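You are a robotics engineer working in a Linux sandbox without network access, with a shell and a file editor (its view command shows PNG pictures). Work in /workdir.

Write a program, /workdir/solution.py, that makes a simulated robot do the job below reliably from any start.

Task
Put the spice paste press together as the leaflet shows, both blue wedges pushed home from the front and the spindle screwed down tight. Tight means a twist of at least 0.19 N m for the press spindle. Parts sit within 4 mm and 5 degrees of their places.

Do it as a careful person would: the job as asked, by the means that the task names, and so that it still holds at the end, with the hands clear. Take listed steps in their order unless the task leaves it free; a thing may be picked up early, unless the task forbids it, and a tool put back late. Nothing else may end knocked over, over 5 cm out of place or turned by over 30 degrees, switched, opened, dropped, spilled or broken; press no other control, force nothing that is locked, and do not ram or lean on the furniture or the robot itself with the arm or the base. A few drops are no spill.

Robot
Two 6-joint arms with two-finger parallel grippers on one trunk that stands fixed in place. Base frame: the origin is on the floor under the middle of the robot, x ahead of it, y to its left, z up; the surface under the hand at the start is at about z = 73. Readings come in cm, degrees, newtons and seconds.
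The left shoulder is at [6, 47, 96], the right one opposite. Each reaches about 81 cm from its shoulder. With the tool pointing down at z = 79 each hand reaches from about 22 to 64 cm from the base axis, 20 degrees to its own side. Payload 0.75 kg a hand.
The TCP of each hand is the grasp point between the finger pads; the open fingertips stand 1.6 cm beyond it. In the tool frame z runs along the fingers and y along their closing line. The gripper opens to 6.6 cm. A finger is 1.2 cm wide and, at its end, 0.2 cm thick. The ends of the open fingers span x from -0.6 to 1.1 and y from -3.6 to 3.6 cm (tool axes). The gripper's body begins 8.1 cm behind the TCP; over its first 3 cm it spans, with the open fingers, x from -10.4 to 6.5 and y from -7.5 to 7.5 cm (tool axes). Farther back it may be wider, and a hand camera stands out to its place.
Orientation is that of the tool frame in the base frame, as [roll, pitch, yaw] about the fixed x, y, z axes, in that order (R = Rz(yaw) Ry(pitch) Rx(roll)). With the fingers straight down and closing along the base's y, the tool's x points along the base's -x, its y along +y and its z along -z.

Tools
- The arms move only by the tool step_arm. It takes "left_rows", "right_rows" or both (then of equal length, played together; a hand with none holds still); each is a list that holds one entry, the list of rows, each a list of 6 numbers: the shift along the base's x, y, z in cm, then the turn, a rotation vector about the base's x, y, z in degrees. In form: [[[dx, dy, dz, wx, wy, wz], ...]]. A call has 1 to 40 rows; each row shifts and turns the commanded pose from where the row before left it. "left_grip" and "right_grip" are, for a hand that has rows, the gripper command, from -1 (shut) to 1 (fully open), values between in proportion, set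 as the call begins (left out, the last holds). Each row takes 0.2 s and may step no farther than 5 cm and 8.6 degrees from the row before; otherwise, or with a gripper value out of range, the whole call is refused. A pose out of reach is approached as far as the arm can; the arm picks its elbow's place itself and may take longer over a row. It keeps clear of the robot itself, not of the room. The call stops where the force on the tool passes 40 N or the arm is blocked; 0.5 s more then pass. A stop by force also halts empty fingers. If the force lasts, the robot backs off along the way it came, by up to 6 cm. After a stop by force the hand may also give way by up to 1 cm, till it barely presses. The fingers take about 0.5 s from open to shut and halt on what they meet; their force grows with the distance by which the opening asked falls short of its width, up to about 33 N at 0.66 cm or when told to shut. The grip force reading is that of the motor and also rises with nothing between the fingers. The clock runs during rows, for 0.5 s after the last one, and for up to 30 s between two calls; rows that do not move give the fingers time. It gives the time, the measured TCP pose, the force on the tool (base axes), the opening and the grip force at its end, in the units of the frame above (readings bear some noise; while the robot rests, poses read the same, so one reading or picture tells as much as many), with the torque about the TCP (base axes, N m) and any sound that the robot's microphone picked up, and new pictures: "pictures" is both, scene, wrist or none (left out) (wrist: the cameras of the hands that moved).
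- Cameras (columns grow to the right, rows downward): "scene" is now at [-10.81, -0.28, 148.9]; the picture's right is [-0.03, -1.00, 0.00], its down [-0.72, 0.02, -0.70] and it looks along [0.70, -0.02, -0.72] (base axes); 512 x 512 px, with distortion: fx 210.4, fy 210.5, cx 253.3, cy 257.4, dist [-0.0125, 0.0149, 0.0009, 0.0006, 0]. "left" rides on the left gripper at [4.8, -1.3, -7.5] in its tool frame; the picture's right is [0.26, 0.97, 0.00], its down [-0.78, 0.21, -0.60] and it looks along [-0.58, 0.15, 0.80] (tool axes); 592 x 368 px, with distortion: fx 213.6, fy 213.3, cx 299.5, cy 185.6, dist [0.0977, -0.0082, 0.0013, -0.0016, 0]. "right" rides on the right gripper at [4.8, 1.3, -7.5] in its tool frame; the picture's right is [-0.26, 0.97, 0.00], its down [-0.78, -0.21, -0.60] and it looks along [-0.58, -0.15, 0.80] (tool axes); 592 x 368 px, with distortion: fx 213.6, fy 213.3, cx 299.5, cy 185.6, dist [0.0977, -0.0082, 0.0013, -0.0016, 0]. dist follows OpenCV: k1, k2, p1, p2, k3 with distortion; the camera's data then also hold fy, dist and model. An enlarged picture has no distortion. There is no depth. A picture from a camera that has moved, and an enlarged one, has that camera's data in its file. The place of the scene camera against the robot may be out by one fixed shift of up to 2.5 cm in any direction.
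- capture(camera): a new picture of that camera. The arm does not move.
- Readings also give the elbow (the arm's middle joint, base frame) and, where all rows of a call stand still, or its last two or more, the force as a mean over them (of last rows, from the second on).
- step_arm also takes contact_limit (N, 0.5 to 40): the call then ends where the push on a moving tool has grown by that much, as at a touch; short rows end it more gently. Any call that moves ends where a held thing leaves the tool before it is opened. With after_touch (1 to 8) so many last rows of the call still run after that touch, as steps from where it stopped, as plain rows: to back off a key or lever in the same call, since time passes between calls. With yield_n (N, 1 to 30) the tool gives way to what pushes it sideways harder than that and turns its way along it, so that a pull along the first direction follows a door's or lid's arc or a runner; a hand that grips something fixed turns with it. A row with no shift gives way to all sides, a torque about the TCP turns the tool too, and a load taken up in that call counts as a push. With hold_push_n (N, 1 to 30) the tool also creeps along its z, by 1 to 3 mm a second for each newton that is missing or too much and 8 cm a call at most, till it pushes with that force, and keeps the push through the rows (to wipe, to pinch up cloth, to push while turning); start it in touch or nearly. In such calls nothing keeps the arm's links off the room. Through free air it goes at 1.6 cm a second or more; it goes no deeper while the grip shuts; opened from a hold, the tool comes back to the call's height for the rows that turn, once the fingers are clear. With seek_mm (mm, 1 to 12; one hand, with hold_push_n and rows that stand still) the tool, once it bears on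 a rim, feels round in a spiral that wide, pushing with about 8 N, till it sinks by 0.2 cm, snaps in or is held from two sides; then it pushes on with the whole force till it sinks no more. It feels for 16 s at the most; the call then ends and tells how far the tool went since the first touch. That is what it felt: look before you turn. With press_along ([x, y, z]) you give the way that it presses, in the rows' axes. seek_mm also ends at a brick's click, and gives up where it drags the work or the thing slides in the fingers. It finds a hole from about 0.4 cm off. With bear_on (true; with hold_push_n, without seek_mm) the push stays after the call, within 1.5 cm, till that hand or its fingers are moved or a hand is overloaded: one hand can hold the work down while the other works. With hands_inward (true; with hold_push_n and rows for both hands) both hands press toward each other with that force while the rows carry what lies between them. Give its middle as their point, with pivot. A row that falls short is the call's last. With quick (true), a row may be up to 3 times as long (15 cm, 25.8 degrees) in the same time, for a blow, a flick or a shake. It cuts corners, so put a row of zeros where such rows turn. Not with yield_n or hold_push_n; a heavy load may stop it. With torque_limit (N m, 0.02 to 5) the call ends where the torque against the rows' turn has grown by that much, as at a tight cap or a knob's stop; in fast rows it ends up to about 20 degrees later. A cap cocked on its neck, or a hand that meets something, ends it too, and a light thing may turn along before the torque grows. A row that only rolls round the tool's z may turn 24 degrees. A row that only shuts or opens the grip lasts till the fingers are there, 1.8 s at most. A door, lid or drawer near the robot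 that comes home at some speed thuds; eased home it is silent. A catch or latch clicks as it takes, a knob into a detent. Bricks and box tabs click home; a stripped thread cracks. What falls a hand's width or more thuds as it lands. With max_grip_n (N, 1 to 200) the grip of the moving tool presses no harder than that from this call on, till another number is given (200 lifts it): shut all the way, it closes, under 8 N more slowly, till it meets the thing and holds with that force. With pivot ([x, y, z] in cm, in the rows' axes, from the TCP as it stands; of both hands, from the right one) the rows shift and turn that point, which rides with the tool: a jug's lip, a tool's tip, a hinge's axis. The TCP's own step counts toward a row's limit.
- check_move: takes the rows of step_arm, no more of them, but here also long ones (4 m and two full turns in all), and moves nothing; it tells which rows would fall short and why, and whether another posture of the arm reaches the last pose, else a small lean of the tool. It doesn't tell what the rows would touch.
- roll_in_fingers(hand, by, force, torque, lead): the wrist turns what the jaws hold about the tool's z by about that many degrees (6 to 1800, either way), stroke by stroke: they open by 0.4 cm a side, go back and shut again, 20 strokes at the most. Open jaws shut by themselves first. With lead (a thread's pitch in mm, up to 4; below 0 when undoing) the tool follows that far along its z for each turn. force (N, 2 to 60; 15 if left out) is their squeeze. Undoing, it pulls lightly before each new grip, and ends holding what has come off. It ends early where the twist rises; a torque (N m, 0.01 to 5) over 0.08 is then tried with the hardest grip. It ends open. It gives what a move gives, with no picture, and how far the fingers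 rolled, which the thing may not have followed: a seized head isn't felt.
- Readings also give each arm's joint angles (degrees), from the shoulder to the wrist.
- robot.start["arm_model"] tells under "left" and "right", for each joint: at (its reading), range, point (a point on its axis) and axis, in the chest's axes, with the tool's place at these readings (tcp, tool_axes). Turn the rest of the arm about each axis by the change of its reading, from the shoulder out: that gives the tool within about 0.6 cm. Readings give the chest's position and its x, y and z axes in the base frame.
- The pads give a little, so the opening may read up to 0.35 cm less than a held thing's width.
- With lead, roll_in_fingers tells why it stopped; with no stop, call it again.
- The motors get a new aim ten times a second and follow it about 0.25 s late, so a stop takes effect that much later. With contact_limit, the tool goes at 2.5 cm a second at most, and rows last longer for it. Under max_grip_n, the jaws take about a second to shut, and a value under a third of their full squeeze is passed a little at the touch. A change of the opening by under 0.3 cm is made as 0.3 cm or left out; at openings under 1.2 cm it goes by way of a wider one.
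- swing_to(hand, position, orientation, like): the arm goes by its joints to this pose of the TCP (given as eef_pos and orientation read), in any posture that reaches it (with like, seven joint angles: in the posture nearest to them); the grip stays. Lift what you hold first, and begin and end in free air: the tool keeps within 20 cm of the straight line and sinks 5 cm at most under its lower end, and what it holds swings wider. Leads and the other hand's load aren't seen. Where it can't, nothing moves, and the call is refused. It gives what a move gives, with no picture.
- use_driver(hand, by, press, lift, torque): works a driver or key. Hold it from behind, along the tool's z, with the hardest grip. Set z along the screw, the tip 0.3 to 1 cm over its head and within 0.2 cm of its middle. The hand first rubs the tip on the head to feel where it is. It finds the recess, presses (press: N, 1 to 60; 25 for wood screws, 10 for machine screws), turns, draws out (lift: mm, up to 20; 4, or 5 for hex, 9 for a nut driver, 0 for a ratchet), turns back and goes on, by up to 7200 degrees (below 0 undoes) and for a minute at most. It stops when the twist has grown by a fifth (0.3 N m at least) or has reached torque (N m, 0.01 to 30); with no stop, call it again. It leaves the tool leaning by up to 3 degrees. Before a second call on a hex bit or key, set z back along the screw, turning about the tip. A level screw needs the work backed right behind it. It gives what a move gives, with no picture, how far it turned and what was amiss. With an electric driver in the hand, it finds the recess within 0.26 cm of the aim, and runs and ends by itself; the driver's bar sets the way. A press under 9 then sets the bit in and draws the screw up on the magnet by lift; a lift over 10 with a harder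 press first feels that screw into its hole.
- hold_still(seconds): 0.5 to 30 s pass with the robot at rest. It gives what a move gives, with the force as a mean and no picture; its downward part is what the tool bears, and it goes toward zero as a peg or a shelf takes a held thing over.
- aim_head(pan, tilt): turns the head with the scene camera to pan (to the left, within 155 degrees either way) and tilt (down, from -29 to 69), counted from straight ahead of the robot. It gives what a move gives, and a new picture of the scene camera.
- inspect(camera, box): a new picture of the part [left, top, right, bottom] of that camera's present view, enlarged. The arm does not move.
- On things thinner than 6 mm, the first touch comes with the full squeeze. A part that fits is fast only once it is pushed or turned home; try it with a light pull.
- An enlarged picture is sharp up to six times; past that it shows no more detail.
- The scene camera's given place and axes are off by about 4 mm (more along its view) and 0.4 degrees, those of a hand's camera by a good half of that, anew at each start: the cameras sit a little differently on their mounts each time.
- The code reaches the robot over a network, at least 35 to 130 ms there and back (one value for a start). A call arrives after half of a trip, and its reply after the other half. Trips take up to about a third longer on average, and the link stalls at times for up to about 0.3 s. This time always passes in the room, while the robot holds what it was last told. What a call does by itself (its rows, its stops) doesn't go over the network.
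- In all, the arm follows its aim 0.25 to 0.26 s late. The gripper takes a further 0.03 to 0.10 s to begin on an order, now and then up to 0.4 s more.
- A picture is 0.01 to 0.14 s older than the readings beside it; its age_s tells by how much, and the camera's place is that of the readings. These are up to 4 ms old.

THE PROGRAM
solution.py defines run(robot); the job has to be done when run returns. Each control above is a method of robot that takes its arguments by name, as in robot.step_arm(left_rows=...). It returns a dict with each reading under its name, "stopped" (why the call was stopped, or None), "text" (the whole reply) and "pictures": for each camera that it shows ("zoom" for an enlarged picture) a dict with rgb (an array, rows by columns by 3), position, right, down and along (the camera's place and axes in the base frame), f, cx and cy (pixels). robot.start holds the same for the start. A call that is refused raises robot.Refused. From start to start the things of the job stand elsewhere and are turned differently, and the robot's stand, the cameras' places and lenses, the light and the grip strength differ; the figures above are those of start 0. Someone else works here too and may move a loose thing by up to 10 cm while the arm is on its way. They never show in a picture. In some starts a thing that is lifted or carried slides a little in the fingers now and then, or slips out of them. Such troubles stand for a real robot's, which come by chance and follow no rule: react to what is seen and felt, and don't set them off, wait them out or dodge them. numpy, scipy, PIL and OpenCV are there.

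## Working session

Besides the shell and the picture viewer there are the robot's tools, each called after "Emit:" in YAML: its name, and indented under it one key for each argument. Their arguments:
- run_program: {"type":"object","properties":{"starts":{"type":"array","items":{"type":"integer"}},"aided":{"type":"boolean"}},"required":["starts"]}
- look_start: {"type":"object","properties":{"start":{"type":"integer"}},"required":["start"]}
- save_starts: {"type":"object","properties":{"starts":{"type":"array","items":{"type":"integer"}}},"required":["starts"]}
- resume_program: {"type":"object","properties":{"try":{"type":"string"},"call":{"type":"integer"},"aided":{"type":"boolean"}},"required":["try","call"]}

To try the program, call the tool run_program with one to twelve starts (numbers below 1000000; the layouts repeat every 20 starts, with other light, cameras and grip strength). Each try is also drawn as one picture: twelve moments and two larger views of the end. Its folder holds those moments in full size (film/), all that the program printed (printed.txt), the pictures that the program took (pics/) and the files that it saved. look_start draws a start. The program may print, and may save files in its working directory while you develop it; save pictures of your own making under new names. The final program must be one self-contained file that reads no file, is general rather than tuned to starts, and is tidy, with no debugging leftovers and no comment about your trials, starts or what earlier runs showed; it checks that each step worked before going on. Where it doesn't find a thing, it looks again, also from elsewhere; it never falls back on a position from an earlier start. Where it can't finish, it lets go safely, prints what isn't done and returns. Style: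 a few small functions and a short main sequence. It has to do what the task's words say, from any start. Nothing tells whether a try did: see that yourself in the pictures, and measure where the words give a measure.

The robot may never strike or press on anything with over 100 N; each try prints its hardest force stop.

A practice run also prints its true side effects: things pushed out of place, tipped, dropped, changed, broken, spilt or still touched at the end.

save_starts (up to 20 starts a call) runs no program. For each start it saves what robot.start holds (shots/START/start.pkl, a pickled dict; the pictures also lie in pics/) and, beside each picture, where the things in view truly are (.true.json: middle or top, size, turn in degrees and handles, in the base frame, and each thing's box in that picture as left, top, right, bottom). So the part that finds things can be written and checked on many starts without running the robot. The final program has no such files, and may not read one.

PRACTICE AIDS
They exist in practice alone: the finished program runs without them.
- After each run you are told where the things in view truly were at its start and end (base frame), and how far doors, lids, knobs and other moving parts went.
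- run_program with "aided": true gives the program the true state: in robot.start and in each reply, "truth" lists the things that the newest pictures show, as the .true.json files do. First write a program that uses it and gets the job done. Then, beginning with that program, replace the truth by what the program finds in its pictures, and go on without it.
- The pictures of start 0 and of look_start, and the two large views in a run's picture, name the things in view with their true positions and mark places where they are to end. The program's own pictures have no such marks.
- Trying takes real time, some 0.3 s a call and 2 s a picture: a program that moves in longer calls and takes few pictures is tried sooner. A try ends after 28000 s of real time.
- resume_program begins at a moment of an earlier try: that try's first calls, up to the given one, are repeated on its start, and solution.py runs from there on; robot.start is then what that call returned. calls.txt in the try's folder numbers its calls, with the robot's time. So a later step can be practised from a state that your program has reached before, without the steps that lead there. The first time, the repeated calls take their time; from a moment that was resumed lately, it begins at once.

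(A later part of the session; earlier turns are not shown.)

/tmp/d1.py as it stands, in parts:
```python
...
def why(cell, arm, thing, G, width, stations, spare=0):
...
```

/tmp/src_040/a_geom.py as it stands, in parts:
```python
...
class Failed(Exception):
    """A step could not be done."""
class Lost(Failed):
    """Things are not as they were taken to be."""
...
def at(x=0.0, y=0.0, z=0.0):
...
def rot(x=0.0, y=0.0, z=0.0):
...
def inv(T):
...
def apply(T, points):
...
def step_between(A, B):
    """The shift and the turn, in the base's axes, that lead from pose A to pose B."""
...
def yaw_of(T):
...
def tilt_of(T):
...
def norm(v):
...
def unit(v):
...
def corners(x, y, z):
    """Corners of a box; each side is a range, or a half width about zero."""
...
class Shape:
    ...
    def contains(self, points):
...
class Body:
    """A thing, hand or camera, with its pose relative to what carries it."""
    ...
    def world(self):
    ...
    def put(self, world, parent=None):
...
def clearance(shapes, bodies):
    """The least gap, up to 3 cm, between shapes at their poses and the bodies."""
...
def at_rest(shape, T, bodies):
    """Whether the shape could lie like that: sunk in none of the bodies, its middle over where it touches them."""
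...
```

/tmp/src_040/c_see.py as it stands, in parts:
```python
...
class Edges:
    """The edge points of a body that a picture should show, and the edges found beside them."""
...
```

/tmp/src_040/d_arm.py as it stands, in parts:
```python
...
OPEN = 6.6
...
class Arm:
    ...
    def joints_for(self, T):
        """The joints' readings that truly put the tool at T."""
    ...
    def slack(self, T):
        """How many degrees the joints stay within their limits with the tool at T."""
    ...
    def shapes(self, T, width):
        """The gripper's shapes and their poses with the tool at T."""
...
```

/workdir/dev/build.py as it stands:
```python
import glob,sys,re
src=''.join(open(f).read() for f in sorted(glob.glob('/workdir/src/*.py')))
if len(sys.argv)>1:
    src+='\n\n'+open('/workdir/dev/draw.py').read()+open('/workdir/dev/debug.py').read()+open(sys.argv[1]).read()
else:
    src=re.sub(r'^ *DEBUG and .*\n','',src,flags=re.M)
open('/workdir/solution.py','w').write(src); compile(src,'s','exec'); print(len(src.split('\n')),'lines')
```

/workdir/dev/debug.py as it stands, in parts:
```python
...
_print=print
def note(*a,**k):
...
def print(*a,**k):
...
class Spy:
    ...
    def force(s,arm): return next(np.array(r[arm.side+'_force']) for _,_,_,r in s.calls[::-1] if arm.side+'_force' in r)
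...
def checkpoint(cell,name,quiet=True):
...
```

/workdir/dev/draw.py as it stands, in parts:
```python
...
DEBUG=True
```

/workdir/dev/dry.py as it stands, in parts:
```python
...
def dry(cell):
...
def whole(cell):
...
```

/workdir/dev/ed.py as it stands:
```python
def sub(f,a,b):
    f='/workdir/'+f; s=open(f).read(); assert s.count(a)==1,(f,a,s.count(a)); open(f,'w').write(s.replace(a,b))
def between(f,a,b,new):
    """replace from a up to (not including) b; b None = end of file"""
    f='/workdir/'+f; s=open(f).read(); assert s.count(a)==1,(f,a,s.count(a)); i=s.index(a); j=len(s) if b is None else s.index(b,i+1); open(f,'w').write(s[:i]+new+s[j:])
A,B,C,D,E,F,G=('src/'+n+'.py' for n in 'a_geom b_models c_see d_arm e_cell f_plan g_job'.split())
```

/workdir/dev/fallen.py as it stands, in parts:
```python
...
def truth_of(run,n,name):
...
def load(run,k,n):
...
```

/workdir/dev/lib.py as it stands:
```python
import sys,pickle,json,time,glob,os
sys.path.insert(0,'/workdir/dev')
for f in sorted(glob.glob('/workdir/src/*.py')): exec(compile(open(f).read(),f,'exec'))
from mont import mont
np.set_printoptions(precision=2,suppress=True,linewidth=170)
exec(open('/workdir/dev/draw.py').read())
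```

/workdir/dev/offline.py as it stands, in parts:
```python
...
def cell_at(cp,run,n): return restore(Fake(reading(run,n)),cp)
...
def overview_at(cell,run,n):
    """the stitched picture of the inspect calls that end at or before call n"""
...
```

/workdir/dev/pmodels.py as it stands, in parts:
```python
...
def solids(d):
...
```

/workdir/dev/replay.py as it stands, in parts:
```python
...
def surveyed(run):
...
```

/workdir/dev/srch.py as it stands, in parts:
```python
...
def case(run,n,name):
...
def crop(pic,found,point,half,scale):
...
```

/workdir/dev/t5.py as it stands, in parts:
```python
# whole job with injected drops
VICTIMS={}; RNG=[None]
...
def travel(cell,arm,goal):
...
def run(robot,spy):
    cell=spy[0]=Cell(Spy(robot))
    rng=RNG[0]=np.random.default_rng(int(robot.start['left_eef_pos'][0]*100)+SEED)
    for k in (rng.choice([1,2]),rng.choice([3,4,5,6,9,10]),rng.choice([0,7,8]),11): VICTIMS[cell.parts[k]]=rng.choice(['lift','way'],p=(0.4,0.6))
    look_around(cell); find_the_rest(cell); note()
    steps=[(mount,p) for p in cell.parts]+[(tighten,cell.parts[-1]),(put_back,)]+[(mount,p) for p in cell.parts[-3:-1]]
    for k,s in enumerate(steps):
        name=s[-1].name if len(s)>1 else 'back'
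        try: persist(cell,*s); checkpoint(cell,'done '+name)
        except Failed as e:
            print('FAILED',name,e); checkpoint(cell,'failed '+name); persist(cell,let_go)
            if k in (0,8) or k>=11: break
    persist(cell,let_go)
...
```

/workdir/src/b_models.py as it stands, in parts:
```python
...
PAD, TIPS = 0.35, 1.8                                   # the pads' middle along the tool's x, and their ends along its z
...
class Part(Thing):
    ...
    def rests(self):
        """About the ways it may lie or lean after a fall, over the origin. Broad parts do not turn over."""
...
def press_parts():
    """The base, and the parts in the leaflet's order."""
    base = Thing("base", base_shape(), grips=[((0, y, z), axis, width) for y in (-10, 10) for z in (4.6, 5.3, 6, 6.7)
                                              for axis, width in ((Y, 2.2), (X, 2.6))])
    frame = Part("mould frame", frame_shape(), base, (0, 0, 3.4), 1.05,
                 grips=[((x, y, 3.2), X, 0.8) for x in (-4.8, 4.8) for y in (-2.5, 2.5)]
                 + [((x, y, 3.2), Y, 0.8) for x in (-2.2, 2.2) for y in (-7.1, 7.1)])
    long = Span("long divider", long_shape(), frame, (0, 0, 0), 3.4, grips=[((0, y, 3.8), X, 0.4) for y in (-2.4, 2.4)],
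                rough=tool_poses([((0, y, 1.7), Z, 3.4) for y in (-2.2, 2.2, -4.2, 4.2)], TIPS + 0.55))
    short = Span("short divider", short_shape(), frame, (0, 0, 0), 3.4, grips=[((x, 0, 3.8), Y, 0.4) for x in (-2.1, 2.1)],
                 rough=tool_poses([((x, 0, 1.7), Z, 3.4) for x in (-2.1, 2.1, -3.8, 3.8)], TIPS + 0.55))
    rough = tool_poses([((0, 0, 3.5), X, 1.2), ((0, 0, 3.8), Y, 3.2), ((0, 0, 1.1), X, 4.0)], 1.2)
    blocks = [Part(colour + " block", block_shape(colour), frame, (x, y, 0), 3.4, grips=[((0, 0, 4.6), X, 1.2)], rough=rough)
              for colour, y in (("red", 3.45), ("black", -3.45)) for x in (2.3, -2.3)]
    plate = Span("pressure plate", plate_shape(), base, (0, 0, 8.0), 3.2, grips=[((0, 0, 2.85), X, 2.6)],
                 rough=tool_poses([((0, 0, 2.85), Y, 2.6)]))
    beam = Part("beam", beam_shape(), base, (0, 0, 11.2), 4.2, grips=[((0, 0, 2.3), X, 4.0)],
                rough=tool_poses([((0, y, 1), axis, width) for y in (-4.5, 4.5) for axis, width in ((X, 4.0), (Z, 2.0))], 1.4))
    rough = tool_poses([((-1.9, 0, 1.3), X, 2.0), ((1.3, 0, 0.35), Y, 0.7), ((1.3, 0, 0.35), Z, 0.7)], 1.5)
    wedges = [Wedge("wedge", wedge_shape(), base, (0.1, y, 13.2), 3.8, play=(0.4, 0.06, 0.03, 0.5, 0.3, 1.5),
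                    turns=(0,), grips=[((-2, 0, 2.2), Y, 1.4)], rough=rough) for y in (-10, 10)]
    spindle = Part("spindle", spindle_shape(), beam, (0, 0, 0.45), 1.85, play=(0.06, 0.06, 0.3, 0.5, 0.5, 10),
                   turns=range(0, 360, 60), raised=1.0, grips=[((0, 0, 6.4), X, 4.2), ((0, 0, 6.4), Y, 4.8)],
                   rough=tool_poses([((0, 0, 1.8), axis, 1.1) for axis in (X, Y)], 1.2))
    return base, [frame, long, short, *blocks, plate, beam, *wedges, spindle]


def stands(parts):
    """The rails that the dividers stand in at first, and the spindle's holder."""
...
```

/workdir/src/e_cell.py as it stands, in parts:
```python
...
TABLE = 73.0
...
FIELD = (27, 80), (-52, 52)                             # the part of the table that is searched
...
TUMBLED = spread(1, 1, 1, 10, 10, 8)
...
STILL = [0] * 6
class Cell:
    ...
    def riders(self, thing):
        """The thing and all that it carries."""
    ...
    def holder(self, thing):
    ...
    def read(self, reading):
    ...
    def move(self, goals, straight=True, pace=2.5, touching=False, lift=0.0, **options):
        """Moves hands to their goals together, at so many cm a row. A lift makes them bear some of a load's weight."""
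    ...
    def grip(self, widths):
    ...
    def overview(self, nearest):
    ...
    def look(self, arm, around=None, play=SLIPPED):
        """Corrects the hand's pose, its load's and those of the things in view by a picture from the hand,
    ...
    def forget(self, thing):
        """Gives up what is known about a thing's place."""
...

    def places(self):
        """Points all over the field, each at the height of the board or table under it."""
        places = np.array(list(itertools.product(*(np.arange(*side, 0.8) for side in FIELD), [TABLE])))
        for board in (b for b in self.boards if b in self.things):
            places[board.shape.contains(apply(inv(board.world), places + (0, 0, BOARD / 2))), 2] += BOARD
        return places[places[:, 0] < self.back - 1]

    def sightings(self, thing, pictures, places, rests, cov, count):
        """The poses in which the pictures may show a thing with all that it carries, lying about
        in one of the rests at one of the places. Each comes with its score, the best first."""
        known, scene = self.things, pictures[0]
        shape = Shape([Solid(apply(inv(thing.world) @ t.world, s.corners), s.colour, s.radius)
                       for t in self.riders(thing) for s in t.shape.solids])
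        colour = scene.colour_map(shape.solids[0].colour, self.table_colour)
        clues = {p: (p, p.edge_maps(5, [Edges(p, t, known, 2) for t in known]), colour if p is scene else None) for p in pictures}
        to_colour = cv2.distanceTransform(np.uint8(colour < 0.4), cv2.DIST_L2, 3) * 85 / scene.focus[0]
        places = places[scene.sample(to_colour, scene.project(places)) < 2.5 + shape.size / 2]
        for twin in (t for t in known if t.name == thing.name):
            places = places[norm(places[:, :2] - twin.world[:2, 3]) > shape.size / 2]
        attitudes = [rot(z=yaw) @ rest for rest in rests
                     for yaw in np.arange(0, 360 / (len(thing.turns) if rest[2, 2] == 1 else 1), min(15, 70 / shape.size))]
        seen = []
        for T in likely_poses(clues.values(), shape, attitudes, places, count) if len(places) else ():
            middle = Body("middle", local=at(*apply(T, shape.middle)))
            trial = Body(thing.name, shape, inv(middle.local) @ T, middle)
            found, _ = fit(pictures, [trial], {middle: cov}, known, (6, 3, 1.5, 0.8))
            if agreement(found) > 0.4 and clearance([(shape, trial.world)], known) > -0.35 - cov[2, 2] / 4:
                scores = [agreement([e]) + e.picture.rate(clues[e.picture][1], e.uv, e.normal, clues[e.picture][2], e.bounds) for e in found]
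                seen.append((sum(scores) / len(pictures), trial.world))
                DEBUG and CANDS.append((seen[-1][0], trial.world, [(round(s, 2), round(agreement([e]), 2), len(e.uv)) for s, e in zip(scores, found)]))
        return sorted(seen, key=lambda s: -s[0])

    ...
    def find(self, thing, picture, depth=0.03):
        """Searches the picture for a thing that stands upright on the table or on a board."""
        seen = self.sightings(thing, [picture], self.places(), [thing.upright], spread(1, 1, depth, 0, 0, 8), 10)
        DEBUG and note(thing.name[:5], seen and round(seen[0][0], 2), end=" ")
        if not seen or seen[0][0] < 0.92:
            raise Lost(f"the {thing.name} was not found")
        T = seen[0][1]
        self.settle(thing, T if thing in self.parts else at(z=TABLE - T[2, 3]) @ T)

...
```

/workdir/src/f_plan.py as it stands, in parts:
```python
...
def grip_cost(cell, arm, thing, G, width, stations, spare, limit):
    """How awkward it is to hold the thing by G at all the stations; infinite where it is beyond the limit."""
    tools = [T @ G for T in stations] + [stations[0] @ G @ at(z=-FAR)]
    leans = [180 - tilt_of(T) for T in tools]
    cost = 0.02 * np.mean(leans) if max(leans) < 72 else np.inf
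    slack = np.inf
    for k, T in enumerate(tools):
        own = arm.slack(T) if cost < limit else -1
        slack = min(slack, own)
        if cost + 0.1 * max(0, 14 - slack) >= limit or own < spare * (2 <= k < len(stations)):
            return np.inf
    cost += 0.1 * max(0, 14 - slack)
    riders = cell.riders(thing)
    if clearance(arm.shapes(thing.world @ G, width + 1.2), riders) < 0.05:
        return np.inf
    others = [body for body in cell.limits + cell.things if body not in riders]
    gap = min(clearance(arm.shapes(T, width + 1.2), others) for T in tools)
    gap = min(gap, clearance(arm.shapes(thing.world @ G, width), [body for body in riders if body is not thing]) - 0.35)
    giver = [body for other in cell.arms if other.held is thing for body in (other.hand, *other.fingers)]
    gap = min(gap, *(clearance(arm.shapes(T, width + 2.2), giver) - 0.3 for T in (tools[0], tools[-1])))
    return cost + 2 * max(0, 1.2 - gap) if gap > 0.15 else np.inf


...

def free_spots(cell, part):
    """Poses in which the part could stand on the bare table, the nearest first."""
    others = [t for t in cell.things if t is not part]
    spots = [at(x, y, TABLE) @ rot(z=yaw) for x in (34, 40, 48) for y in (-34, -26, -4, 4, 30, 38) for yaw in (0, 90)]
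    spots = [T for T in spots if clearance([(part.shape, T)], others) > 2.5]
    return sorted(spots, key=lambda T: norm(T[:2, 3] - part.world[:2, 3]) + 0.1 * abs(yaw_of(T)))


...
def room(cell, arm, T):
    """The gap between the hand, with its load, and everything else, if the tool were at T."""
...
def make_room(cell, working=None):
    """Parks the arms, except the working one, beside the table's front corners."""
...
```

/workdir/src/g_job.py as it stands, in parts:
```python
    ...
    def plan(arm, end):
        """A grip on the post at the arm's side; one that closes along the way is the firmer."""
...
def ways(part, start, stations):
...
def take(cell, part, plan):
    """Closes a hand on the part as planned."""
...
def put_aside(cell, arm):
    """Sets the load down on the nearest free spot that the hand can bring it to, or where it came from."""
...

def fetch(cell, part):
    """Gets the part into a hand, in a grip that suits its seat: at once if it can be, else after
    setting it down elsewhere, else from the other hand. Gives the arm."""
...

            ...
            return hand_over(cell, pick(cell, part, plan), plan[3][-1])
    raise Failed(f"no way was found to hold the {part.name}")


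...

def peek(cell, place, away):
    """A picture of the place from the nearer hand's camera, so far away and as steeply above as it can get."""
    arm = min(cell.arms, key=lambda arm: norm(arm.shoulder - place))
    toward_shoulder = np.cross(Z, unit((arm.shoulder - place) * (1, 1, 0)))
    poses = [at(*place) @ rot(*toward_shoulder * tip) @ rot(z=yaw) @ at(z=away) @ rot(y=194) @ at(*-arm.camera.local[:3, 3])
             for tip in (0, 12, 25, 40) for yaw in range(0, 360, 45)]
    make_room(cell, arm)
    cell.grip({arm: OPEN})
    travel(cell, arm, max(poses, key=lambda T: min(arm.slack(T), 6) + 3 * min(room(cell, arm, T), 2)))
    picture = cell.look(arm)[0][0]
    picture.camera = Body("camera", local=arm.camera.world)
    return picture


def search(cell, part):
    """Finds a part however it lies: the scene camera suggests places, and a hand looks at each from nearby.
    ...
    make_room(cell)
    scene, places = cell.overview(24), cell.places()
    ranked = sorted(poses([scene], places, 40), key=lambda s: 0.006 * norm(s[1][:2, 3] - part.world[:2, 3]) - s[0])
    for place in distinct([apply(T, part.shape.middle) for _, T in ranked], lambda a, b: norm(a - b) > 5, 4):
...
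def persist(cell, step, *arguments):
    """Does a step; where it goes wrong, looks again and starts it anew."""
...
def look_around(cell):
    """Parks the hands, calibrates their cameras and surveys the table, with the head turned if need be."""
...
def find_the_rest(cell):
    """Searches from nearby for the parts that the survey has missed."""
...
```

```bash
cd /workdir; python3 - <<'E'
exec(open('/workdir/dev/offline.py').read())
for s,n,side in ((5,26,'right'),(7,46,'left')):
    for k,nm,a,r in pickle.load(open(f'/workdir/runs/041_start{s}/calls.pkl','rb'))[0]:
        if n-6<=k<=n+1:
            rows=np.array(a.get(side+'_rows',[[[0]*6]])[0])
            print(s,k,nm,[q for q in a if 'rows' not in q],len(rows),rows.sum(0).round(1),r.get(side+'_eef_pos'),r.get(side+'_force'),r.get(side+'_width'))
            if k==n: print(rows.round(2))
E
grep "look@" runs/041_start5/log.txt | sed -n 1,7p | cut -c1-150;  grep "look@" runs/041_start7/log.txt | sed -n 7,10p | cut -c1-150
```

```text
5 20 step_arm ['right_grip'] 1 [0 0 0 0 0 0] [23.66, -44.06, 104.78] [4.3, -0.3, 1.7] 4.81
5 21 step_arm [] 26 [ 28.4  31.1 -20.4  29.7 -20.4  85.9] [51.66, -13.42, 83.68] [-12.5, -7.2, 2.6] 4.81
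5 22 step_arm [] 7 [ 1.   0.6  4.6  1.9 -5.3 -0.3] [52.42, -12.99, 86.01] [-0.9, -0.2, -5.1] 4.81
5 23 capture ['camera'] 1 [0 0 0 0 0 0] None None None
5 24 step_arm [] 8 [-0.7  3.6 -7.1 -1.7  4.6 -0.3] [51.97, -9.26, 81.22] [-12.8, -9.0, 3.6] 4.81
5 25 capture ['camera'] 1 [0 0 0 0 0 0] None None None
5 26 step_arm [] 4 [ 0.1  1.5 -2.4 -0.1 -0.1  0.1] [52.12, -7.89, 79.04] [-1.8, -1.4, -0.2] 4.81
[[-0.05 -0.03 -0.13 -0.01  0.02  0.02]
 [ 0.09  0.75 -1.14 -0.03 -0.05  0.02]
 [ 0.09  0.75 -1.14 -0.03 -0.05  0.02]
 [ 0.    0.    0.    0.    0.    0.  ]]
5 27 step_arm [] 1 [0 0 0 0 0 0] [52.12, -7.89, 79.04] [-1.7, 0.2, -0.9] 4.81
7 40 step_arm ['left_grip'] 1 [0 0 0 0 0 0] [22.57, 44.46, 103.82] [-0.5, 0.3, 0.5] 4.38
7 41 step_arm [] 22 [  5.  -37.4 -15.2   2.5 -27.2  -4.3] [27.54, 7.61, 88.33] [-2.5, 8.5, 0.4] 4.38
7 42 step_arm [] 3 [ 0.9  0.1 -3.7 -0.4 -0.4 -0. ] [28.3, 7.13, 85.22] [-0.5, -3.2, 3.4] 4.38
7 43 capture ['camera'] 1 [0 0 0 0 0 0] None None None
7 44 step_arm [] 5 [ 3.  -0.2 -3.9 -0.3 -0.2  0.4] [31.07, 7.4, 80.91] [-4.1, 9.4, 3.2] 4.38
7 45 capture ['camera'] 1 [0 0 0 0 0 0] None None None
7 46 step_arm [] 4 [ 1.5 -0.  -2.6 -0.2 -0.1  0.5] [32.28, 7.31, 78.77] [-0.7, 0.4, 0.2] 4.38
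[[-0.06  0.03 -0.03  0.13  0.07 -0.16]
 [ 0.76 -0.02 -1.27 -0.15 -0.06  0.35]
 [ 0.76 -0.02 -1.27 -0.15 -0.06  0.35]
 [ 0.    0.    0.    0.    0.    0.  ]]
7 47 step_arm [] 3 [-0. -0.  0. -0.  0. -0.] [32.27, 7.32, 78.77] [-1.1, 0.9, 0.4] 4.38
    look@12 l [0.71/969] d[-0.89  0.51  0.09  2.1  -0.94 -3.01] s[2.19 2.64]
    look@14 l [0.72/677] d[-0.13 -0.02  0.03 -0.07 -0.3  -0.2 ] s[0.17 0.37]
    look@19 l [0.73/449] d[-0.03 -0.    0.03  0.07 -0.   -0.05] s[0.13 0.29]
    look@23 r [0.75/928] d[ 0.82 -0.22 -0.79  1.96 -0.51 -1.37] s[2.21 2.64]
    look@25 r [0.75/714] d[ 0.03  0.08  0.1  -0.11 -0.08 -0.05] s[0.19 0.39]
    look@48 l [0.70/981] d[ 0.1   0.02 -0.04  0.12  0.06 -0.1 ] s[0.19 0.42]
    look@50 l [0.72/769] d[-0.1   0.01  0.03 -0.11 -0.14 -0.08] s[0.15 0.33]
    look@43 l [0.71/616] d[ 0.36 -0.09  0.01  0.12 -0.43  0.07] s[0.57 1.15]
    look@45 l [0.71/294] d[-0.07 -0.03  0.01 -0.07 -0.07  0.03] s[0.17 0.36]
    look@65 l [0.69/638] d[ 0.05 -0.02 -0.03 -0.13  0.06  0.01] s[0.16 0.36]
    look@68 l [0.71/298] d[ 0.01 -0.02 -0.03  0.04 -0.11  0.11] s[0.16 0.36]
```

```bash
cd /workdir; cat > /tmp/ed7.py <<'E'
exec(open('/workdir/dev/ed.py').read())
sub(B,"grips=[((0, 0, 6.4), X, 4.2), ((0, 0, 6.4), Y, 4.8)]","grips=[((0, 0, 6.4), X, 4.55), ((0, 0, 6.4), Y, 4.6)]")
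E
cat > /tmp/g.py <<'E'
exec(open('/workdir/dev/dry.py').read().split("\nif __name__")[0])
_c=choose_grip
def choose_grip(cell,thing,*a):
    p=_c(cell,thing,*a)
    if p: _print(thing.name[:3],p[0].side[0],round(180-tilt_of(p[1])),'%.2f'%clearance(p[0].shapes(thing.world@p[1],p[2]+1.2),cell.riders(thing)),end='; ')
    return p
whole(surveyed(sys.argv[1]))
E
for r in 035_start25 035_start27 036_start33; do python3 /tmp/g.py $r | tail -1 | sed 's/P [lr] \[[^]]*\] \[[^A-Za-z]*//g' ; done; grep -h "closed" runs/039_*/log.txt runs/040_*/log.txt runs/041_*/log.txt | awk '$3>4.1 {print $3, $2}' | sort | uniq -c | tr '\n' ';' | sed 's/  */ /g'
```

```text
bas l 30 0.30; bas r 30 0.53; mou l 0 0.60; lon l 0 0.60; sho l 0 0.60; red r 15 0.55; red r 8 0.56; bla r 0 0.60; bla r 0 0.60; pre r 30 0.32; pre r 0 0.35; pre r 0 0.35; bea r 8 0.55; wed l 22 0.55; wed l 0 0.56; spi l 22 0.54; T l 22 bas l 68 0.06; bas r 68 0.06; ok
bas l 38 0.56; bas r 30 0.53; bas l 30 0.10; mou l 8 0.60; lon l 0 0.60; sho l 0 0.60; red r 15 0.55; red r 8 0.56; bla r 0 0.60; bla r 0 0.60; pre r 38 0.39; pre r 0 0.35; pre r 0 0.35; bea r 8 0.55; wed l 15 0.55; wed l 15 0.55; spi l 38 0.52; T l 23 bas r 68 0.06; bas l 68 0.06; bas r 68 0.06; ok
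bas l 30 0.30; bas r 30 0.30; bas l 30 0.10; mou l 0 0.60; lon l 0 0.60; sho l 0 0.60; red r 15 0.55; red r 8 0.56; bla r 0 0.60; bla r 0 0.60; pre r 30 0.32; pre r 0 0.35; pre r 0 0.35; bea r 8 0.55; wed l 15 0.55; wed l 0 0.56; spi l 30 0.49; T l 23 bas r 68 0.06; bas l 68 0.06; bas r 68 0.06; ok
 1 4.2 4.28; 4 4.2 4.29; 17 4.2 4.3; 7 4.2 4.31; 5 4.2 4.32; 1 4.2 4.33; 2 4.8 4.22; 2 4.8 4.25; 1 4.8 4.44; 1 4.8 4.55; 1 4.8 4.58; 1 4.8 4.65; 2 4.8 4.68; 5 4.8 4.72; 4 4.8 4.73; 4 4.8 4.74; 3 4.8 4.75; 2 4.8 4.76;
```

```bash
cd /workdir; cat > /tmp/ed7.py <<'E'
exec(open('/workdir/dev/ed.py').read())
sub(B,"grips=[((0, 0, 6.4), X, 4.2), ((0, 0, 6.4), Y, 4.8)]","grips=[((0, 0, 6.4), axis, 4.6) for axis in (X, Y)]")
sub(F,"""    if clearance(arm.shapes(thing.world @ G, width + 1.2), riders) < 0.05:
        return np.inf
""","""    around = clearance(arm.shapes(thing.world @ G, width + 1.2), riders)
    if around < 0.05:
        return np.inf
    cost += 1.5 * max(0, 0.55 - around)
""")
E
python3 /tmp/ed7.py; for r in 035_start25 035_start27 036_start33; do python3 /tmp/g.py $r | tail -1 | sed 's/P [lr] \[[^]]*\] \[[^A-Za-z]*//g' ; done;  for s in 5 8 9; do grep -n "search .* divider" -A2 runs/041_start$s/log.txt | cut -c1-150 | head -12 | tail -7; grep "== failed" runs/041_start$s/log.txt; done
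```

```text
bas l 30 0.53; bas r 30 0.53; mou l 0 0.60; lon l 0 0.60; sho l 0 0.60; red r 15 0.55; red r 8 0.56; bla r 0 0.60; bla r 0 0.60; pre r 30 0.32; pre r 0 0.35; pre r 0 0.35; bea r 8 0.55; wed l 22 0.55; wed l 0 0.56; spi l 22 0.74; T l 22 bas l 68 0.06; bas r 68 0.06; ok
bas l 38 0.56; bas r 30 0.53; bas l 30 0.55; mou l 8 0.60; lon l 0 0.60; sho l 0 0.60; red r 15 0.55; red r 8 0.56; bla r 0 0.60; bla r 0 0.60; pre r 38 0.39; pre r 0 0.35; pre r 0 0.35; bea r 8 0.55; wed l 15 0.55; wed l 15 0.55; spi l 38 0.71; T l 23 bas r 68 0.06; bas l 68 0.06; bas r 68 0.06; ok
bas l 30 0.53; bas r 30 0.53; bas l 30 0.55; mou l 0 0.60; lon l 0 0.60; sho l 0 0.60; red r 15 0.55; red r 8 0.56; bla r 0 0.60; bla r 0 0.60; pre r 30 0.32; pre r 0 0.35; pre r 0 0.35; bea r 8 0.55; wed l 15 0.55; wed l 0 0.56; spi l 30 0.69; T l 23 bas r 68 0.06; bas l 68 0.06; bas r 68 0.06; ok
198-     1.31 [56.75 36.44 74.79] tilt 118 [(1.36, 0.77, 176), (1.25, 0.63, 165)]
199-     1.31 [56.74 36.44 74.8 ] tilt 118 [(1.36, 0.77, 176), (1.26, 0.63, 163)]
--
316:  search long divider call 649 at [56.45 36.34 74.38]
317-     1.32 [56.74 36.44 74.79] tilt 117 [(1.38, 0.78, 176), (1.26, 0.64, 162)]
318-     1.31 [56.74 36.43 74.8 ] tilt 118 [(1.37, 0.77, 176), (1.25, 0.63, 160)]
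--
== failed long divider: call 163 t=661s
100-     1.41 [57.34 36.8  74.86] tilt 122 [(1.43, 0.73, 204), (1.4, 0.75, 150)]
101-     1.41 [57.34 36.8  74.87] tilt 122 [(1.44, 0.74, 207), (1.39, 0.75, 152)]
--
225:  search long divider call 439 at [57.87 37.06 74.26]
226-     1.41 [57.41 36.82 74.77] tilt 116 [(1.48, 0.77, 205), (1.35, 0.71, 152)]
227-     1.41 [57.41 36.82 74.78] tilt 116 [(1.48, 0.77, 205), (1.34, 0.71, 152)]
--
== failed long divider: call 118 t=595s
99-     1.35 [54.38 42.82 75.44] tilt 179 [(1.35, 0.73, 141), (1.35, 0.81, 90)]
100-     1.35 [54.38 42.81 75.44] tilt 179 [(1.35, 0.73, 141), (1.34, 0.81, 91)]
--
139:  search short divider call 321 at [43.3  43.33 73.02]
140-     1.54 [43.15 43.21 73.24] tilt 89 [(1.64, 0.8, 162), (1.45, 0.8, 105)]
141-     1.54 [43.15 43.21 73.24] tilt 89 [(1.64, 0.79, 162), (1.45, 0.8, 106)]
--
== failed short divider: call 321 t=1270s
```

```bash
cd /workdir; cat > /tmp/d2.py <<'E'
exec(open('/workdir/dev/srch.py').read())
exec(open('/tmp/d1.py').read().split('\n',1)[1].split('import sys')[0])
for run,n,k in [('041_start5',163,1),('041_start8',118,1),('041_start9',321,2)]:
    cell=cell_at(f'/workdir/runs/{run}/cp{n:04d}.pkl',run,n); part=cell.parts[k]
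    print(run,n,apply(part.world,part.shape.middle),'tilt',round(tilt_of(part.world)),part.world[:3,2],[b.world[:3,3] for b in cell.boards],[s.world[:3,3] for s in cell.stands[:2]])
    c=collections.Counter()
    for i,(G,w) in enumerate(part.rough_holds):
        for way in ways(part,part.world,[]):
            c[i>=len(part.holds),why(cell,cell.arms[0],part,G,w,way)]+=1
    print({k:v for k,v in c.items() if 'lean' not in k[1] and k[0]})
E
python3 /tmp/d2.py; grep -n "grip .* divider" runs/041_start[0-46-7]/log.txt | cut -c1-140; grep -h "^closed" runs/041_*/log.txt | awk '$3==3.4'
```

```text
041_start5 163 [56.73 36.45 74.77] tilt 118 [ 0.89 -0.01 -0.46] [array([58.27, 30.46, 73.  ]), array([ 57.28, -29.36,  73.  ])] [array([54.79, 36.48, 73.81]), array([49.1, 36.5, 73.8])]
{(True, 'slack0'): 304}
041_start8 118 [57.39 36.8  74.78] tilt 116 [-0.9   0.   -0.44] [array([ 61.59, -31.98,  73.  ]), array([62.77, 30.58, 73.  ])] [array([59.32, 36.6 , 73.81]), array([53.65, 36.65, 73.8 ])]
{(True, 'gap short divider 0'): 182, (True, 'gap table 0'): 36, (True, 'slack0'): 24, (True, 'gap stand 0'): 28, (True, 'gap wedge 0'): 10, (True, 'self'): 6, (True, 'gap board 0'): 18}
041_start9 321 [43.15 43.21 73.24] tilt 89 [-1.    0.01  0.01] [array([ 57.43, -24.  ,  73.  ]), array([57.72, 37.18, 73.  ])] [array([54.22, 43.19, 73.81]), array([48.54, 43.19, 73.8 ])]
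{(True, 'gap table 0'): 64, (True, 'gap board 0'): 236, (True, 'gap stand 0'): 4}
runs/041_start0/log.txt:41:grip long divider left at [ 0.   -2.75  3.8 ] x [0. 1. 0.] z [ 0.  0. -1.] q [-14.  44.  78.  -0.  60.  73.] [-60
runs/041_start0/log.txt:58:grip long divider left at [ 0.   -2.75  3.8 ] x [0. 1. 0.] z [ 0.  0. -1.] q [ -17.   40.   86.   -6.   55. -107.
runs/041_start0/log.txt:85:grip short divider left at [-2.45  0.    3.8 ] x [1. 0. 0.] z [ 0.  0. -1.] q [-15.  35.  96.  -0.  50.  72.] [-6
runs/041_start1/log.txt:48:grip long divider left at [ 0.   -2.75  3.8 ] x [0. 1. 0.] z [ 0.  0. -1.] q [-20.  45.  75.   1.  59.  70.] [-59
runs/041_start1/log.txt:65:grip long divider left at [ 2.36 -1.93  1.7 ] x [-0.26  0.97  0.  ] z [-0.97 -0.26  0.  ] q [-20.  59.  54. -24. 
runs/041_start1/log.txt:72:grip long divider right at [ 0.   -2.05  3.8 ] x [ 0. -1.  0.] z [ 0.  0. -1.] q [39. 35. 77. 50. 46. 15.] [ 58. 
runs/041_start1/log.txt:101:grip short divider left at [2.45 0.   3.8 ] x [-1.  0.  0.] z [ 0.  0. -1.] q [-22.  37.  93.   1.  50.  69.] [-
runs/041_start2/log.txt:41:grip long divider left at [ 0.   -2.75  3.8 ] x [0. 1. 0.] z [ 0.  0. -1.] q [-14.  43.  78.  -1.  59.  77.] [-59
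runs/041_start2/log.txt:55:grip long divider left at [ 0.   -2.75  3.8 ] x [0. 1. 0.] z [ 0.  0. -1.] q [-14.  43.  78.  -1.  62.  76.] [-59
runs/041_start2/log.txt:86:grip short divider left at [2.45 0.   3.8 ] x [-1.  0.  0.] z [ 0.  0. -1.] q [-15.  35.  95.  -1.  51.  76.] [-5
runs/041_start3/log.txt:47:grip long divider left at [ 0.   -2.75  3.8 ] x [0. 1. 0.] z [ 0.  0. -1.] q [-9. 43. 80.  0. 60. 82.] [-60.  51.
runs/041_start3/log.txt:78:grip short divider left at [2.45 0.   3.8 ] x [-1.  0.  0.] z [ 0.  0. -1.] q [-9. 34. 97. -0. 52. 82.] [-57.  48
runs/041_start3/log.txt:95:grip short divider left at [-4.15 -2.35  1.7 ] x [ 1. -0.  0.] z [0. 1. 0.] q [ -21.   35.   99.    1.   47. -121
runs/041_start3/log.txt:102:grip short divider right at [-1.75  0.    3.8 ] x [-1.  0.  0.] z [ 0.  0. -1.] q [39. 34. 80. 52. 48. 12.] [62.
runs/041_start4/log.txt:41:grip long divider left at [ 0.   -2.75  3.8 ] x [0. 1. 0.] z [ 0.  0. -1.] q [-13.  54.  59.  -0.  69.  79.] [-59
runs/041_start4/log.txt:68:grip short divider left at [-1.75  0.    3.8 ] x [-1.  0.  0.] z [ 0.  0. -1.] q [ -13.   43.   81.   -1.   58. -
runs/041_start4/log.txt:85:grip short divider left at [-2.45 -2.35  1.7 ] x [ 1. -0.  0.] z [0. 1. 0.] q [-35.  40.  92.   5.  46.  83.] [-3
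runs/041_start4/log.txt:92:grip short divider right at [-1.75  0.    3.85] x [-0.99  0.   -0.13] z [ 0.13  0.   -0.99] q [42. 32. 83. 47. 37
runs/041_start6/log.txt:56:grip long divider left at [ 0.   -2.75  3.8 ] x [0. 1. 0.] z [ 0.  0. -1.] q [-11.  45.  77.  -0.  61.  79.] [-59
runs/041_start6/log.txt:83:grip short divider left at [-2.45  0.    3.8 ] x [1. 0. 0.] z [ 0.  0. -1.] q [ -6.  34.  98.  -0.  50. -95.] [-6
runs/041_start6/log.txt:101:grip short divider left at [-2.45  0.    3.8 ] x [1. 0. 0.] z [ 0.  0. -1.] q [-26.  33. 101.  -6.  42.  -3.] [-
runs/041_start7/log.txt:72:grip long divider left at [ 0.   -2.75  3.8 ] x [0. 1. 0.] z [ 0.  0. -1.] q [ -12.   52.   62.   -1.   66. -102.
runs/041_start7/log.txt:97:grip short divider left at [2.45 0.   3.8 ] x [-1.  0.  0.] z [ 0.  0. -1.] q [ -14.   41.   83.   -1.   55. -105
runs/041_start7/log.txt:114:grip short divider left at [2.45 0.   3.8 ] x [-1.  0.  0.] z [ 0.  0. -1.] q [-36.  46.  77.  -1.  58. -78.] [-
closed 3.31 3.4
closed 3.3 3.4
closed 3.29 3.4
```

```bash
cd /workdir; cat > /tmp/ed8.py <<'E'
exec(open('/workdir/dev/ed.py').read())
between(E,"    def places(self):","    def sightings(",'''    def places(self, supports):
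        """Points all over the field, each on the table or on top of those supports whose places are known."""
        places = np.array(list(itertools.product(*(np.arange(*side, 0.8) for side in FIELD), [TABLE])))
        for body in (body for body in supports if body in self.things):
            for top in np.unique(apply(body.world, body.shape.corners)[:, 2].round(1)):
                inside = body.shape.contains(apply(inv(body.world), places * (1, 1, 0) + (top - 0.15) * Z))
                places[:, 2] = np.maximum(places[:, 2], inside * top)
        return places[places[:, 0] < self.back - 1]

''')
sub(E,"self.sightings(thing, [picture], self.places(), ","self.sightings(thing, [picture], self.places(self.boards), ")
sub(G,"    scene, places = cell.overview(24), cell.places()\n","    scene, places = cell.overview(24), np.unique(np.vstack([cell.places(cell.boards), cell.places(cell.things)]), axis=0)\n")
sub(F,"def free_spots(cell, part):",'''def nearest_arm(cell, place):
    return min(cell.arms, key=lambda arm: norm(arm.shoulder - place))


def from_above(cell, arm, places, local):
    """Tool poses, given by one from an upright frame at each place. The frame is turned, and tipped toward
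    the shoulder, as far as reach and room ask."""
    def ease_of(poses):
        return min(min(arm.slack(T), 6) + 6 * min(room(cell, arm, T), 1) for T in poses)

    across = np.cross(Z, unit((arm.shoulder - places[0]) * (1, 1, 0)))
    return max(([at(*place) @ rot(*across * tip) @ rot(z=yaw) @ local for place in places]
                for tip in (0, 12, 25, 40) for yaw in range(0, 360, 45)), key=ease_of)


def way_clear(cell, arm, part):
    """A shift that slides the part, without running into anything, to where it has room and is within reach."""
    lowest = apply(part.world, part.shape.corners)[:, 2].min()
    others = [body for body in cell.things + cell.limits
              if body is not part and apply(body.world, body.shape.corners)[:, 2].max() > lowest + 0.5]

    def worth(shift):
        gaps = [clearance([(part.shape, at(*share * shift) @ part.world)], others) for share in np.linspace(0, 1, 7)]
        reach = norm((apply(part.world, part.shape.middle) + shift - arm.shoulder)[:2])
        return min(gaps[-1], 2) - 10 * (min(gaps) < min(gaps[0], 0.3) - 0.2) - 0.05 * norm(shift) - 0.2 * max(0, reach - 52)

    return max((apply(rot(z=yaw_of(part.world) + angle), length * X) for length in (4, 8, 13) for angle in range(0, 360, 30)), key=worth)


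def free_spots(cell, part):''')
between(G,"def peek(cell, place, away):","def search(",'''def peek(cell, place, away):
    """A picture of the place from the nearer hand's camera, from so far above it."""
    arm = nearest_arm(cell, place)
    make_room(cell, arm)
    cell.grip({arm: OPEN})
    travel(cell, arm, *from_above(cell, arm, [place], at(z=away) @ rot(y=194) @ at(*-arm.camera.local[:3, 3])))
    picture = cell.look(arm)[0][0]
    picture.camera = Body("camera", local=arm.camera.world)
    return picture


''')
sub(G,"def fetch(cell, part):",'''def slide_clear(cell, part):
    """Presses the shut fingertips on a part and slides it to a better place."""
    arm = nearest_arm(cell, part.world[:3, 3])
    column = apply(part.world, part.shape.solids[0].corners.mean(0)) + np.arange(0, 8, 0.1)[:, None] * Z
    top, shift = column[part.shape.contains(apply(inv(part.world), column))][-1], way_clear(cell, arm, part)
    make_room(cell, arm)
    cell.grip({arm: 0})
    start, end = from_above(cell, arm, [top + 1.5 * Z, top + 1.5 * Z + shift], rot(y=180) @ at(-PAD, 0, -TIPS))
    travel(cell, arm, at(z=2) @ start)
    cell.look(arm)
    cell.reach({arm: start})
    DEBUG and note("slide", part.name, top, shift, arm.joints)
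    try:
        for T in (at(z=-2.2) @ start, at(z=-2.7) @ end):
            cell.move({arm: T}, pace=0.6, touching=True)
            DEBUG and note("  ", step_between(T, arm.hand.world), cell.robot.force(arm))
    finally:
        part.put(at(*shift) @ part.world)
        cell.forget(part)
        cell.move({arm: at(z=4) @ arm.hand.world}, touching=True)


def fetch(cell, part):''')
sub(G,"""    raise Failed(f"no way was found to hold the {part.name}")""","""    slide_clear(cell, part)
    raise Lost(f"no way was found to hold the {part.name} where it was")""")
E
python3 /tmp/ed8.py; cat > /tmp/d3.py <<'E'
exec(open('/workdir/dev/srch.py').read())
for run,n,k in [('041_start5',163,1),('041_start8',118,1),('041_start9',321,2),('040_start19',170,1),('040_start13',404,1)]:
    cell=cell_at(f'/workdir/runs/{run}/cp{n:04d}.pkl',run,n); part=cell.parts[k]
    if part not in cell.things: continue
    arm=nearest_arm(cell,part.world[:3,3]); t=time.time(); s=way_clear(cell,arm,part)
    column = apply(part.world, part.shape.solids[0].corners.mean(0)) + np.arange(0, 8, 0.1)[:, None] * Z
    top=column[part.shape.contains(apply(inv(part.world), column))][-1]
    arm.width=0
    P=from_above(cell, arm, [top + 1.5 * Z, top + 1.5 * Z + s], rot(y=180) @ at(-PAD, 0, -TIPS))
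    print(run,top,s,[(round(arm.slack(T)),round(room(cell,arm,T),1),round(room(cell,arm,at(z=-1.3)@T),1)) for T in P],arm.joints_for(P[0]).round(),round(time.time()-t,1))
run='041_start0'
n=int(re.findall(r'== failed spindle: call (\d+)',open(f'/workdir/runs/{run}/log.txt').read())[0])
cell=cell_at(f'/workdir/runs/{run}/cp{n:04d}.pkl',run,n); part=cell.parts[11]; t=time.time()
places=np.unique(np.vstack([cell.places(cell.boards), cell.places(cell.things)]), axis=0); print(len(places),len(cell.places(cell.boards)),time.time()-t)
scene=overview_at(cell,run,n)
for s,T in cell.sightings(part,[scene],places,part.rests(),TUMBLED,40)[:6]: print(round(s,2),apply(T,part.shape.middle),round(tilt_of(T)),at_rest(part.shape,T,[cell.table,*cell.things]))
print(time.time()-t)
E
python3 /tmp/d3.py
```

```text
041_start5 [56.75 40.1  74.94] [3.49 1.95 0.  ] [(25, np.float64(1.1), np.float64(-0.1)), (19, np.float64(1.7), np.float64(1.3))] [-7. 43. 79.  1. 55. -4.] 0.3
041_start8 [57.41 40.45 74.96] [-0.05 13.    0.  ] [(21, np.float64(1.1), np.float64(-0.1)), (21, 3.0, np.float64(2.2))] [-7. 47. 72.  3. 62. -7.] 0.3
041_start9 [43.18 45.71 73.43] [-1.97  3.48  0.  ] [(30, np.float64(1.4), np.float64(0.2)), (28, np.float64(1.5), np.float64(0.6))] [ -4.  28. 112.   2.  42.  -4.] 0.3
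040_start19 [55.63 40.88 74.87] [3.45 2.02 0.  ] [(24, np.float64(1.1), np.float64(-0.1)), (18, np.float64(1.7), np.float64(1.3))] [ -5.  44.  78.  -4.  57. -10.] 0.3
7882 7280 0.20559453964233398
1.5 [68.97 20.65 77.73] 7 True
1.46 [69.08 20.68 77.66] 8 True
1.46 [68.39 20.54 78.26] 7 True
1.46 [68.87 20.96 77.76] 9 True
1.45 [69.21 20.78 77.52] 7 True
1.45 [69.32 20.69 77.51] 9 True
6.02475118637085
```

```bash
cd /workdir; cat > /tmp/d4.py <<'E'
exec(open('/workdir/dev/srch.py').read())
run='041_start0'
n=int(re.findall(r'== failed spindle: call (\d+)',open(f'/workdir/runs/{run}/log.txt').read())[0])
cell=cell_at(f'/workdir/runs/{run}/cp{n:04d}.pkl',run,n); part=cell.parts[11]; t=time.time()
print(cell.stands[2].world[:3,3],cell.base.world[:3,3],truth_of(run,n,'paste press base'))
places=np.unique(np.vstack([cell.places(cell.boards), cell.places(cell.things)]), axis=0)
scene=overview_at(cell,run,n)
L=cell.sightings(part,[scene],places,part.rests(),TUMBLED,40)
print([(round(s,2),*apply(T,part.shape.middle).round(1).tolist(),round(tilt_of(T)),int(at_rest(part.shape,T,[cell.table,*cell.things]))) for s,T in L])
im=crop(scene,[Edges(scene,cell.stands[2])],(64,21,79),(120,120),2); cv2.imwrite('/tmp/a.jpg',im)
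E
python3 /tmp/d4.py | sed 's/np.float64//g'; grep -A2 "search spindle" runs/041_start0/log.txt | head -14 | cut -c1-120
```

```text
[66.23 21.16 74.8 ] [33.63  2.16 73.  ] [{'name': 'paste press base', 'centre': [32.0, 2.8, 80.7], 'size': [24.0, 14.0, 15.4], 'yaw': -90.0, 'tilt': 0, 'foot_top_z': [73.0, 88.4]}]
[((1.5), 69.0, 20.6, 77.7, 7, 1), ((1.46), 69.1, 20.7, 77.7, 8, 1), ((1.46), 68.4, 20.5, 78.3, 7, 1), ((1.46), 68.9, 21.0, 77.8, 9, 1), ((1.45), 69.2, 20.8, 77.5, 7, 1), ((1.45), 69.3, 20.7, 77.5, 9, 1), ((1.45), 69.5, 20.7, 77.3, 9, 1), ((1.45), 69.4, 21.1, 77.3, 9, 1), ((1.45), 68.5, 20.8, 78.0, 6, 1), ((1.44), 68.2, 20.6, 78.3, 6, 1), ((1.44), 69.0, 20.7, 77.8, 8, 1), ((1.44), 70.0, 20.9, 77.0, 11, 1), ((1.44), 67.9, 20.6, 78.5, 5, 1), ((1.43), 69.9, 21.2, 77.0, 11, 1), ((1.43), 68.4, 20.7, 78.2, 6, 1), ((1.43), 69.3, 20.7, 77.5, 9, 1), ((1.43), 68.3, 20.6, 78.2, 6, 1), ((1.41), 69.9, 21.1, 77.0, 12, 1), ((1.4), 69.9, 20.6, 77.4, 17, 1), ((1.37), 70.3, 21.5, 77.7, 38, 0), ((1.37), 69.6, 20.6, 77.5, 14, 1), ((1.37), 66.9, 20.0, 80.4, 27, 1), ((1.35), 70.0, 20.7, 77.1, 12, 1), ((1.35), 69.7, 20.6, 77.5, 15, 1), ((1.31), 66.7, 20.1, 80.1, 20, 1), ((1.3), 69.7, 20.5, 77.5, 15, 1), ((1.29), 65.3, 19.8, 80.6, 0, 1), ((1.29), 66.3, 20.0, 81.1, 30, 0), ((1.27), 69.6, 20.4, 77.6, 15, 0), ((1.25), 66.1, 20.1, 80.8, 18, 0), ((1.24), 69.9, 20.6, 77.3, 14, 1), ((1.24), 65.2, 19.8, 80.7, 2, 1), ((1.21), 69.7, 21.8, 77.6, 32, 0), ((1.2), 66.2, 20.1, 80.7, 17, 1), ((1.1), 68.5, 21.9, 79.7, 54, 0), ((1.08), 65.6, 20.4, 80.8, 18, 0), ((1.02), 70.7, 20.4, 77.1, 29, 1)]
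  search spindle call 792 at [67.76 20.45 78.64]
     0.90 [71.4  21.86 76.73] tilt 37 [(1.31, 0.54, 50), (0.49, 0.27, 59)]
     0.89 [70.27 21.05 76.7 ] tilt 10 [(1.47, 0.59, 54), (0.32, 0.21, 39)]
--
  search spindle call 805 at [68.7  20.59 77.94]
     0.92 [70.39 21.25 76.62] tilt 12 [(1.38, 0.51, 50), (0.46, 0.31, 48)]
     0.91 [70.35 21.1  76.66] tilt 11 [(1.46, 0.59, 49), (0.36, 0.22, 38)]
--
  search spindle call 826 at [67.94 20.44 78.52]
     0.94 [71.61 22.1  77.6 ] tilt 56 [(1.38, 0.51, 42), (0.5, 0.31, 74)]
     0.90 [70.76 21.21 76.34] tilt 12 [(1.46, 0.57, 49), (0.35, 0.19, 39)]
--
  search spindle call 838 at [68.52 20.55 78.08]
     0.90 [70.79 21.43 76.28] tilt 12 [(1.39, 0.52, 50), (0.41, 0.24, 50)]
```

View /tmp/a.jpg

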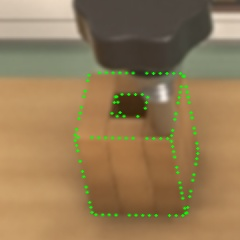

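```bash
cd /workdir; cat > /tmp/d5.py <<'E'
exec(open('/workdir/dev/srch.py').read())
def second(run,n,name,place):
    cell,part,scene,hand=case(run,n,name); place=np.array(place)
    places=np.unique(np.vstack([cell.places(cell.boards), cell.places(cell.things)]), axis=0)
    near = np.vstack([places[norm(places[:, :2] - place[:2]) < 5] + Z * rise for rise in (0, 0.6, 1.2, 1.8)])
    L=cell.sightings(part,[scene,hand],near,part.rests(),TUMBLED,20)
    print(run,n,[(round(float(s),2),*apply(T,part.shape.middle).round(1).tolist(),round(tilt_of(T)),int(at_rest(part.shape,T,[cell.table,*cell.things]))) for s,T in L[:3]])
second('041_start0',792,'spindle',(67.76,20.45))
second('041_start0',805,'spindle',(68.7,20.6))
E
python3 /tmp/d5.py; python3 - <<'E'
import re,glob
for s in range(10):
    L=open(f'/workdir/runs/041_start{s}/log.txt').read().split('\n'); out=[]
    for i,l in enumerate(L):
        m=re.match(r'  search (.*) call (\d+)',l)
        if m:
            c=re.match(r' +(\d\.\d\d) .*tilt (\d+)',L[i+1]); out.append(f"{m[1][:4]}:{c[1]}/{c[2]}" if c else m[1][:4]+':-')
    print(s,' '.join(out))
E
```

```text
041_start0 792 [(1.3, 64.9, 19.7, 81.0, 0, 1), (1.29, 64.9, 19.6, 81.0, 1, 1), (1.29, 65.0, 19.7, 81.0, 1, 1)]
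041_start0 805 [(1.32, 64.9, 19.7, 81.0, 1, 1), (1.32, 64.9, 19.6, 81.0, 1, 1), (1.32, 64.9, 19.6, 81.0, 1, 1)]
0 long:1.37/5 red :1.40/0 pres:1.39/12 spin:0.90/37 spin:0.92/12 spin:0.94/56 spin:0.90/12 spin:0.90/12 spin:0.92/11 spin:0.92/30 spin:0.94/10 spin:0.94/12 spin:0.95/13
1 long:1.43/68 blac:1.37/1 pres:1.28/20 pres:1.43/8 beam:1.38/180 spin:1.38/0
2 long:1.39/1 red :1.55/173 beam:1.41/180 spin:1.30/69 spin:1.18/69 spin:1.17/69 spin:1.19/69 spin:1.18/69
3 shor:1.47/89 blac:1.45/0 pres:1.29/11 spin:1.34/2
4 shor:1.44/95 blac:1.39/177 pres:1.35/11 spin:1.33/1
5 long:1.31/118 long:1.31/118 blac:1.40/0 long:1.32/117 beam:1.41/177 long:1.33/117 spin:1.30/2
6 moul:1.37/30 shor:1.22/8 blac:1.33/1 spin:1.34/2
7 moul:1.24/0 shor:1.24/1 red :1.37/1 red :1.35/1 blac:1.35/0 blac:1.35/0 blac:1.38/1 spin:1.43/1
8 long:1.40/116 long:1.41/122 red :1.34/0 long:1.41/116 pres:1.31/14 long:1.42/122 spin:1.08/59
9 moul:1.25/0 moul:1.35/26 long:1.35/1 long:1.35/179 shor:1.54/89 shor:1.54/89 wedg:1.39/0 shor:1.54/89 spin:1.26/1
```

```bash
cd /workdir; cat > dev/t6.py <<'E'
# first steps of the job with nasty drops in the first lift
VICTIMS={}; RNG=[None]
_pick=pick
def pick(cell,part,plan):
    rng=RNG[0]
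    if part not in VICTIMS: return _pick(cell,part,plan)
    arm,part.origin=plan[0],plan[3][0]
    make_room(cell,arm); take(cell,part,plan); shift,turn=VICTIMS.pop(part)
    cell.reach({arm:at(z=rng.uniform(2.5,4.5))@arm.hand.world},within=1,tries=1,pace=1.5)
    c=at(*apply(part.world,part.shape.middle))
    cell.reach({arm:at(*shift)@c@rot(*turn)@inv(c)@arm.hand.world},within=0.3,tries=2,pace=1.5)
    print(f'DROP {part.name} call {cell.robot.n}')
    cell.step({arm:[STILL]*4},**{arm.side+'_grip':2*min(OPEN,arm.width+1.5)/OPEN-1})
    cell.reach({arm:at(z=3)@arm.hand.world},within=2,tries=1)
    cell.grip({arm:0})
    raise Lost('injected drop')
def hold_wedge(cell,part):
    if part not in cell.things: search(cell,part)
    arm=cell.holder(part) or fetch(cell,part); print('wedge in hand',end=' '); put_aside(cell,arm)
@guarded
def run(robot,spy):
    cell=spy[0]=Cell(Spy(robot))
    rng=RNG[0]=np.random.default_rng(int(robot.start['left_eef_pos'][0]*100)+SEED)
    for k in (1,2):
        s=rng.choice([-1,1]); VICTIMS[cell.parts[k]]=((0.6*s,0,0),(0,8*s,0))
    VICTIMS[cell.parts[3]]=((0,0,2),(rng.choice([-50,50]),0,0))
    VICTIMS[cell.parts[9]]=((0,0,1),(rng.choice([-45,45]),0,0))
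    look_around(cell); find_the_rest(cell); note()
    for step,p in [(mount,p) for p in cell.parts[:4]]+[(hold_wedge,cell.parts[9])]:
        try: persist(cell,step,p); checkpoint(cell,'done '+p.name)
        except Failed as e:
            print('FAILED',p.name,e); checkpoint(cell,'failed '+p.name); persist(cell,let_go)
    persist(cell,let_go)
SEED=3
E
python3 dev/build.py dev/t6.py
```

```text
2004 lines
```

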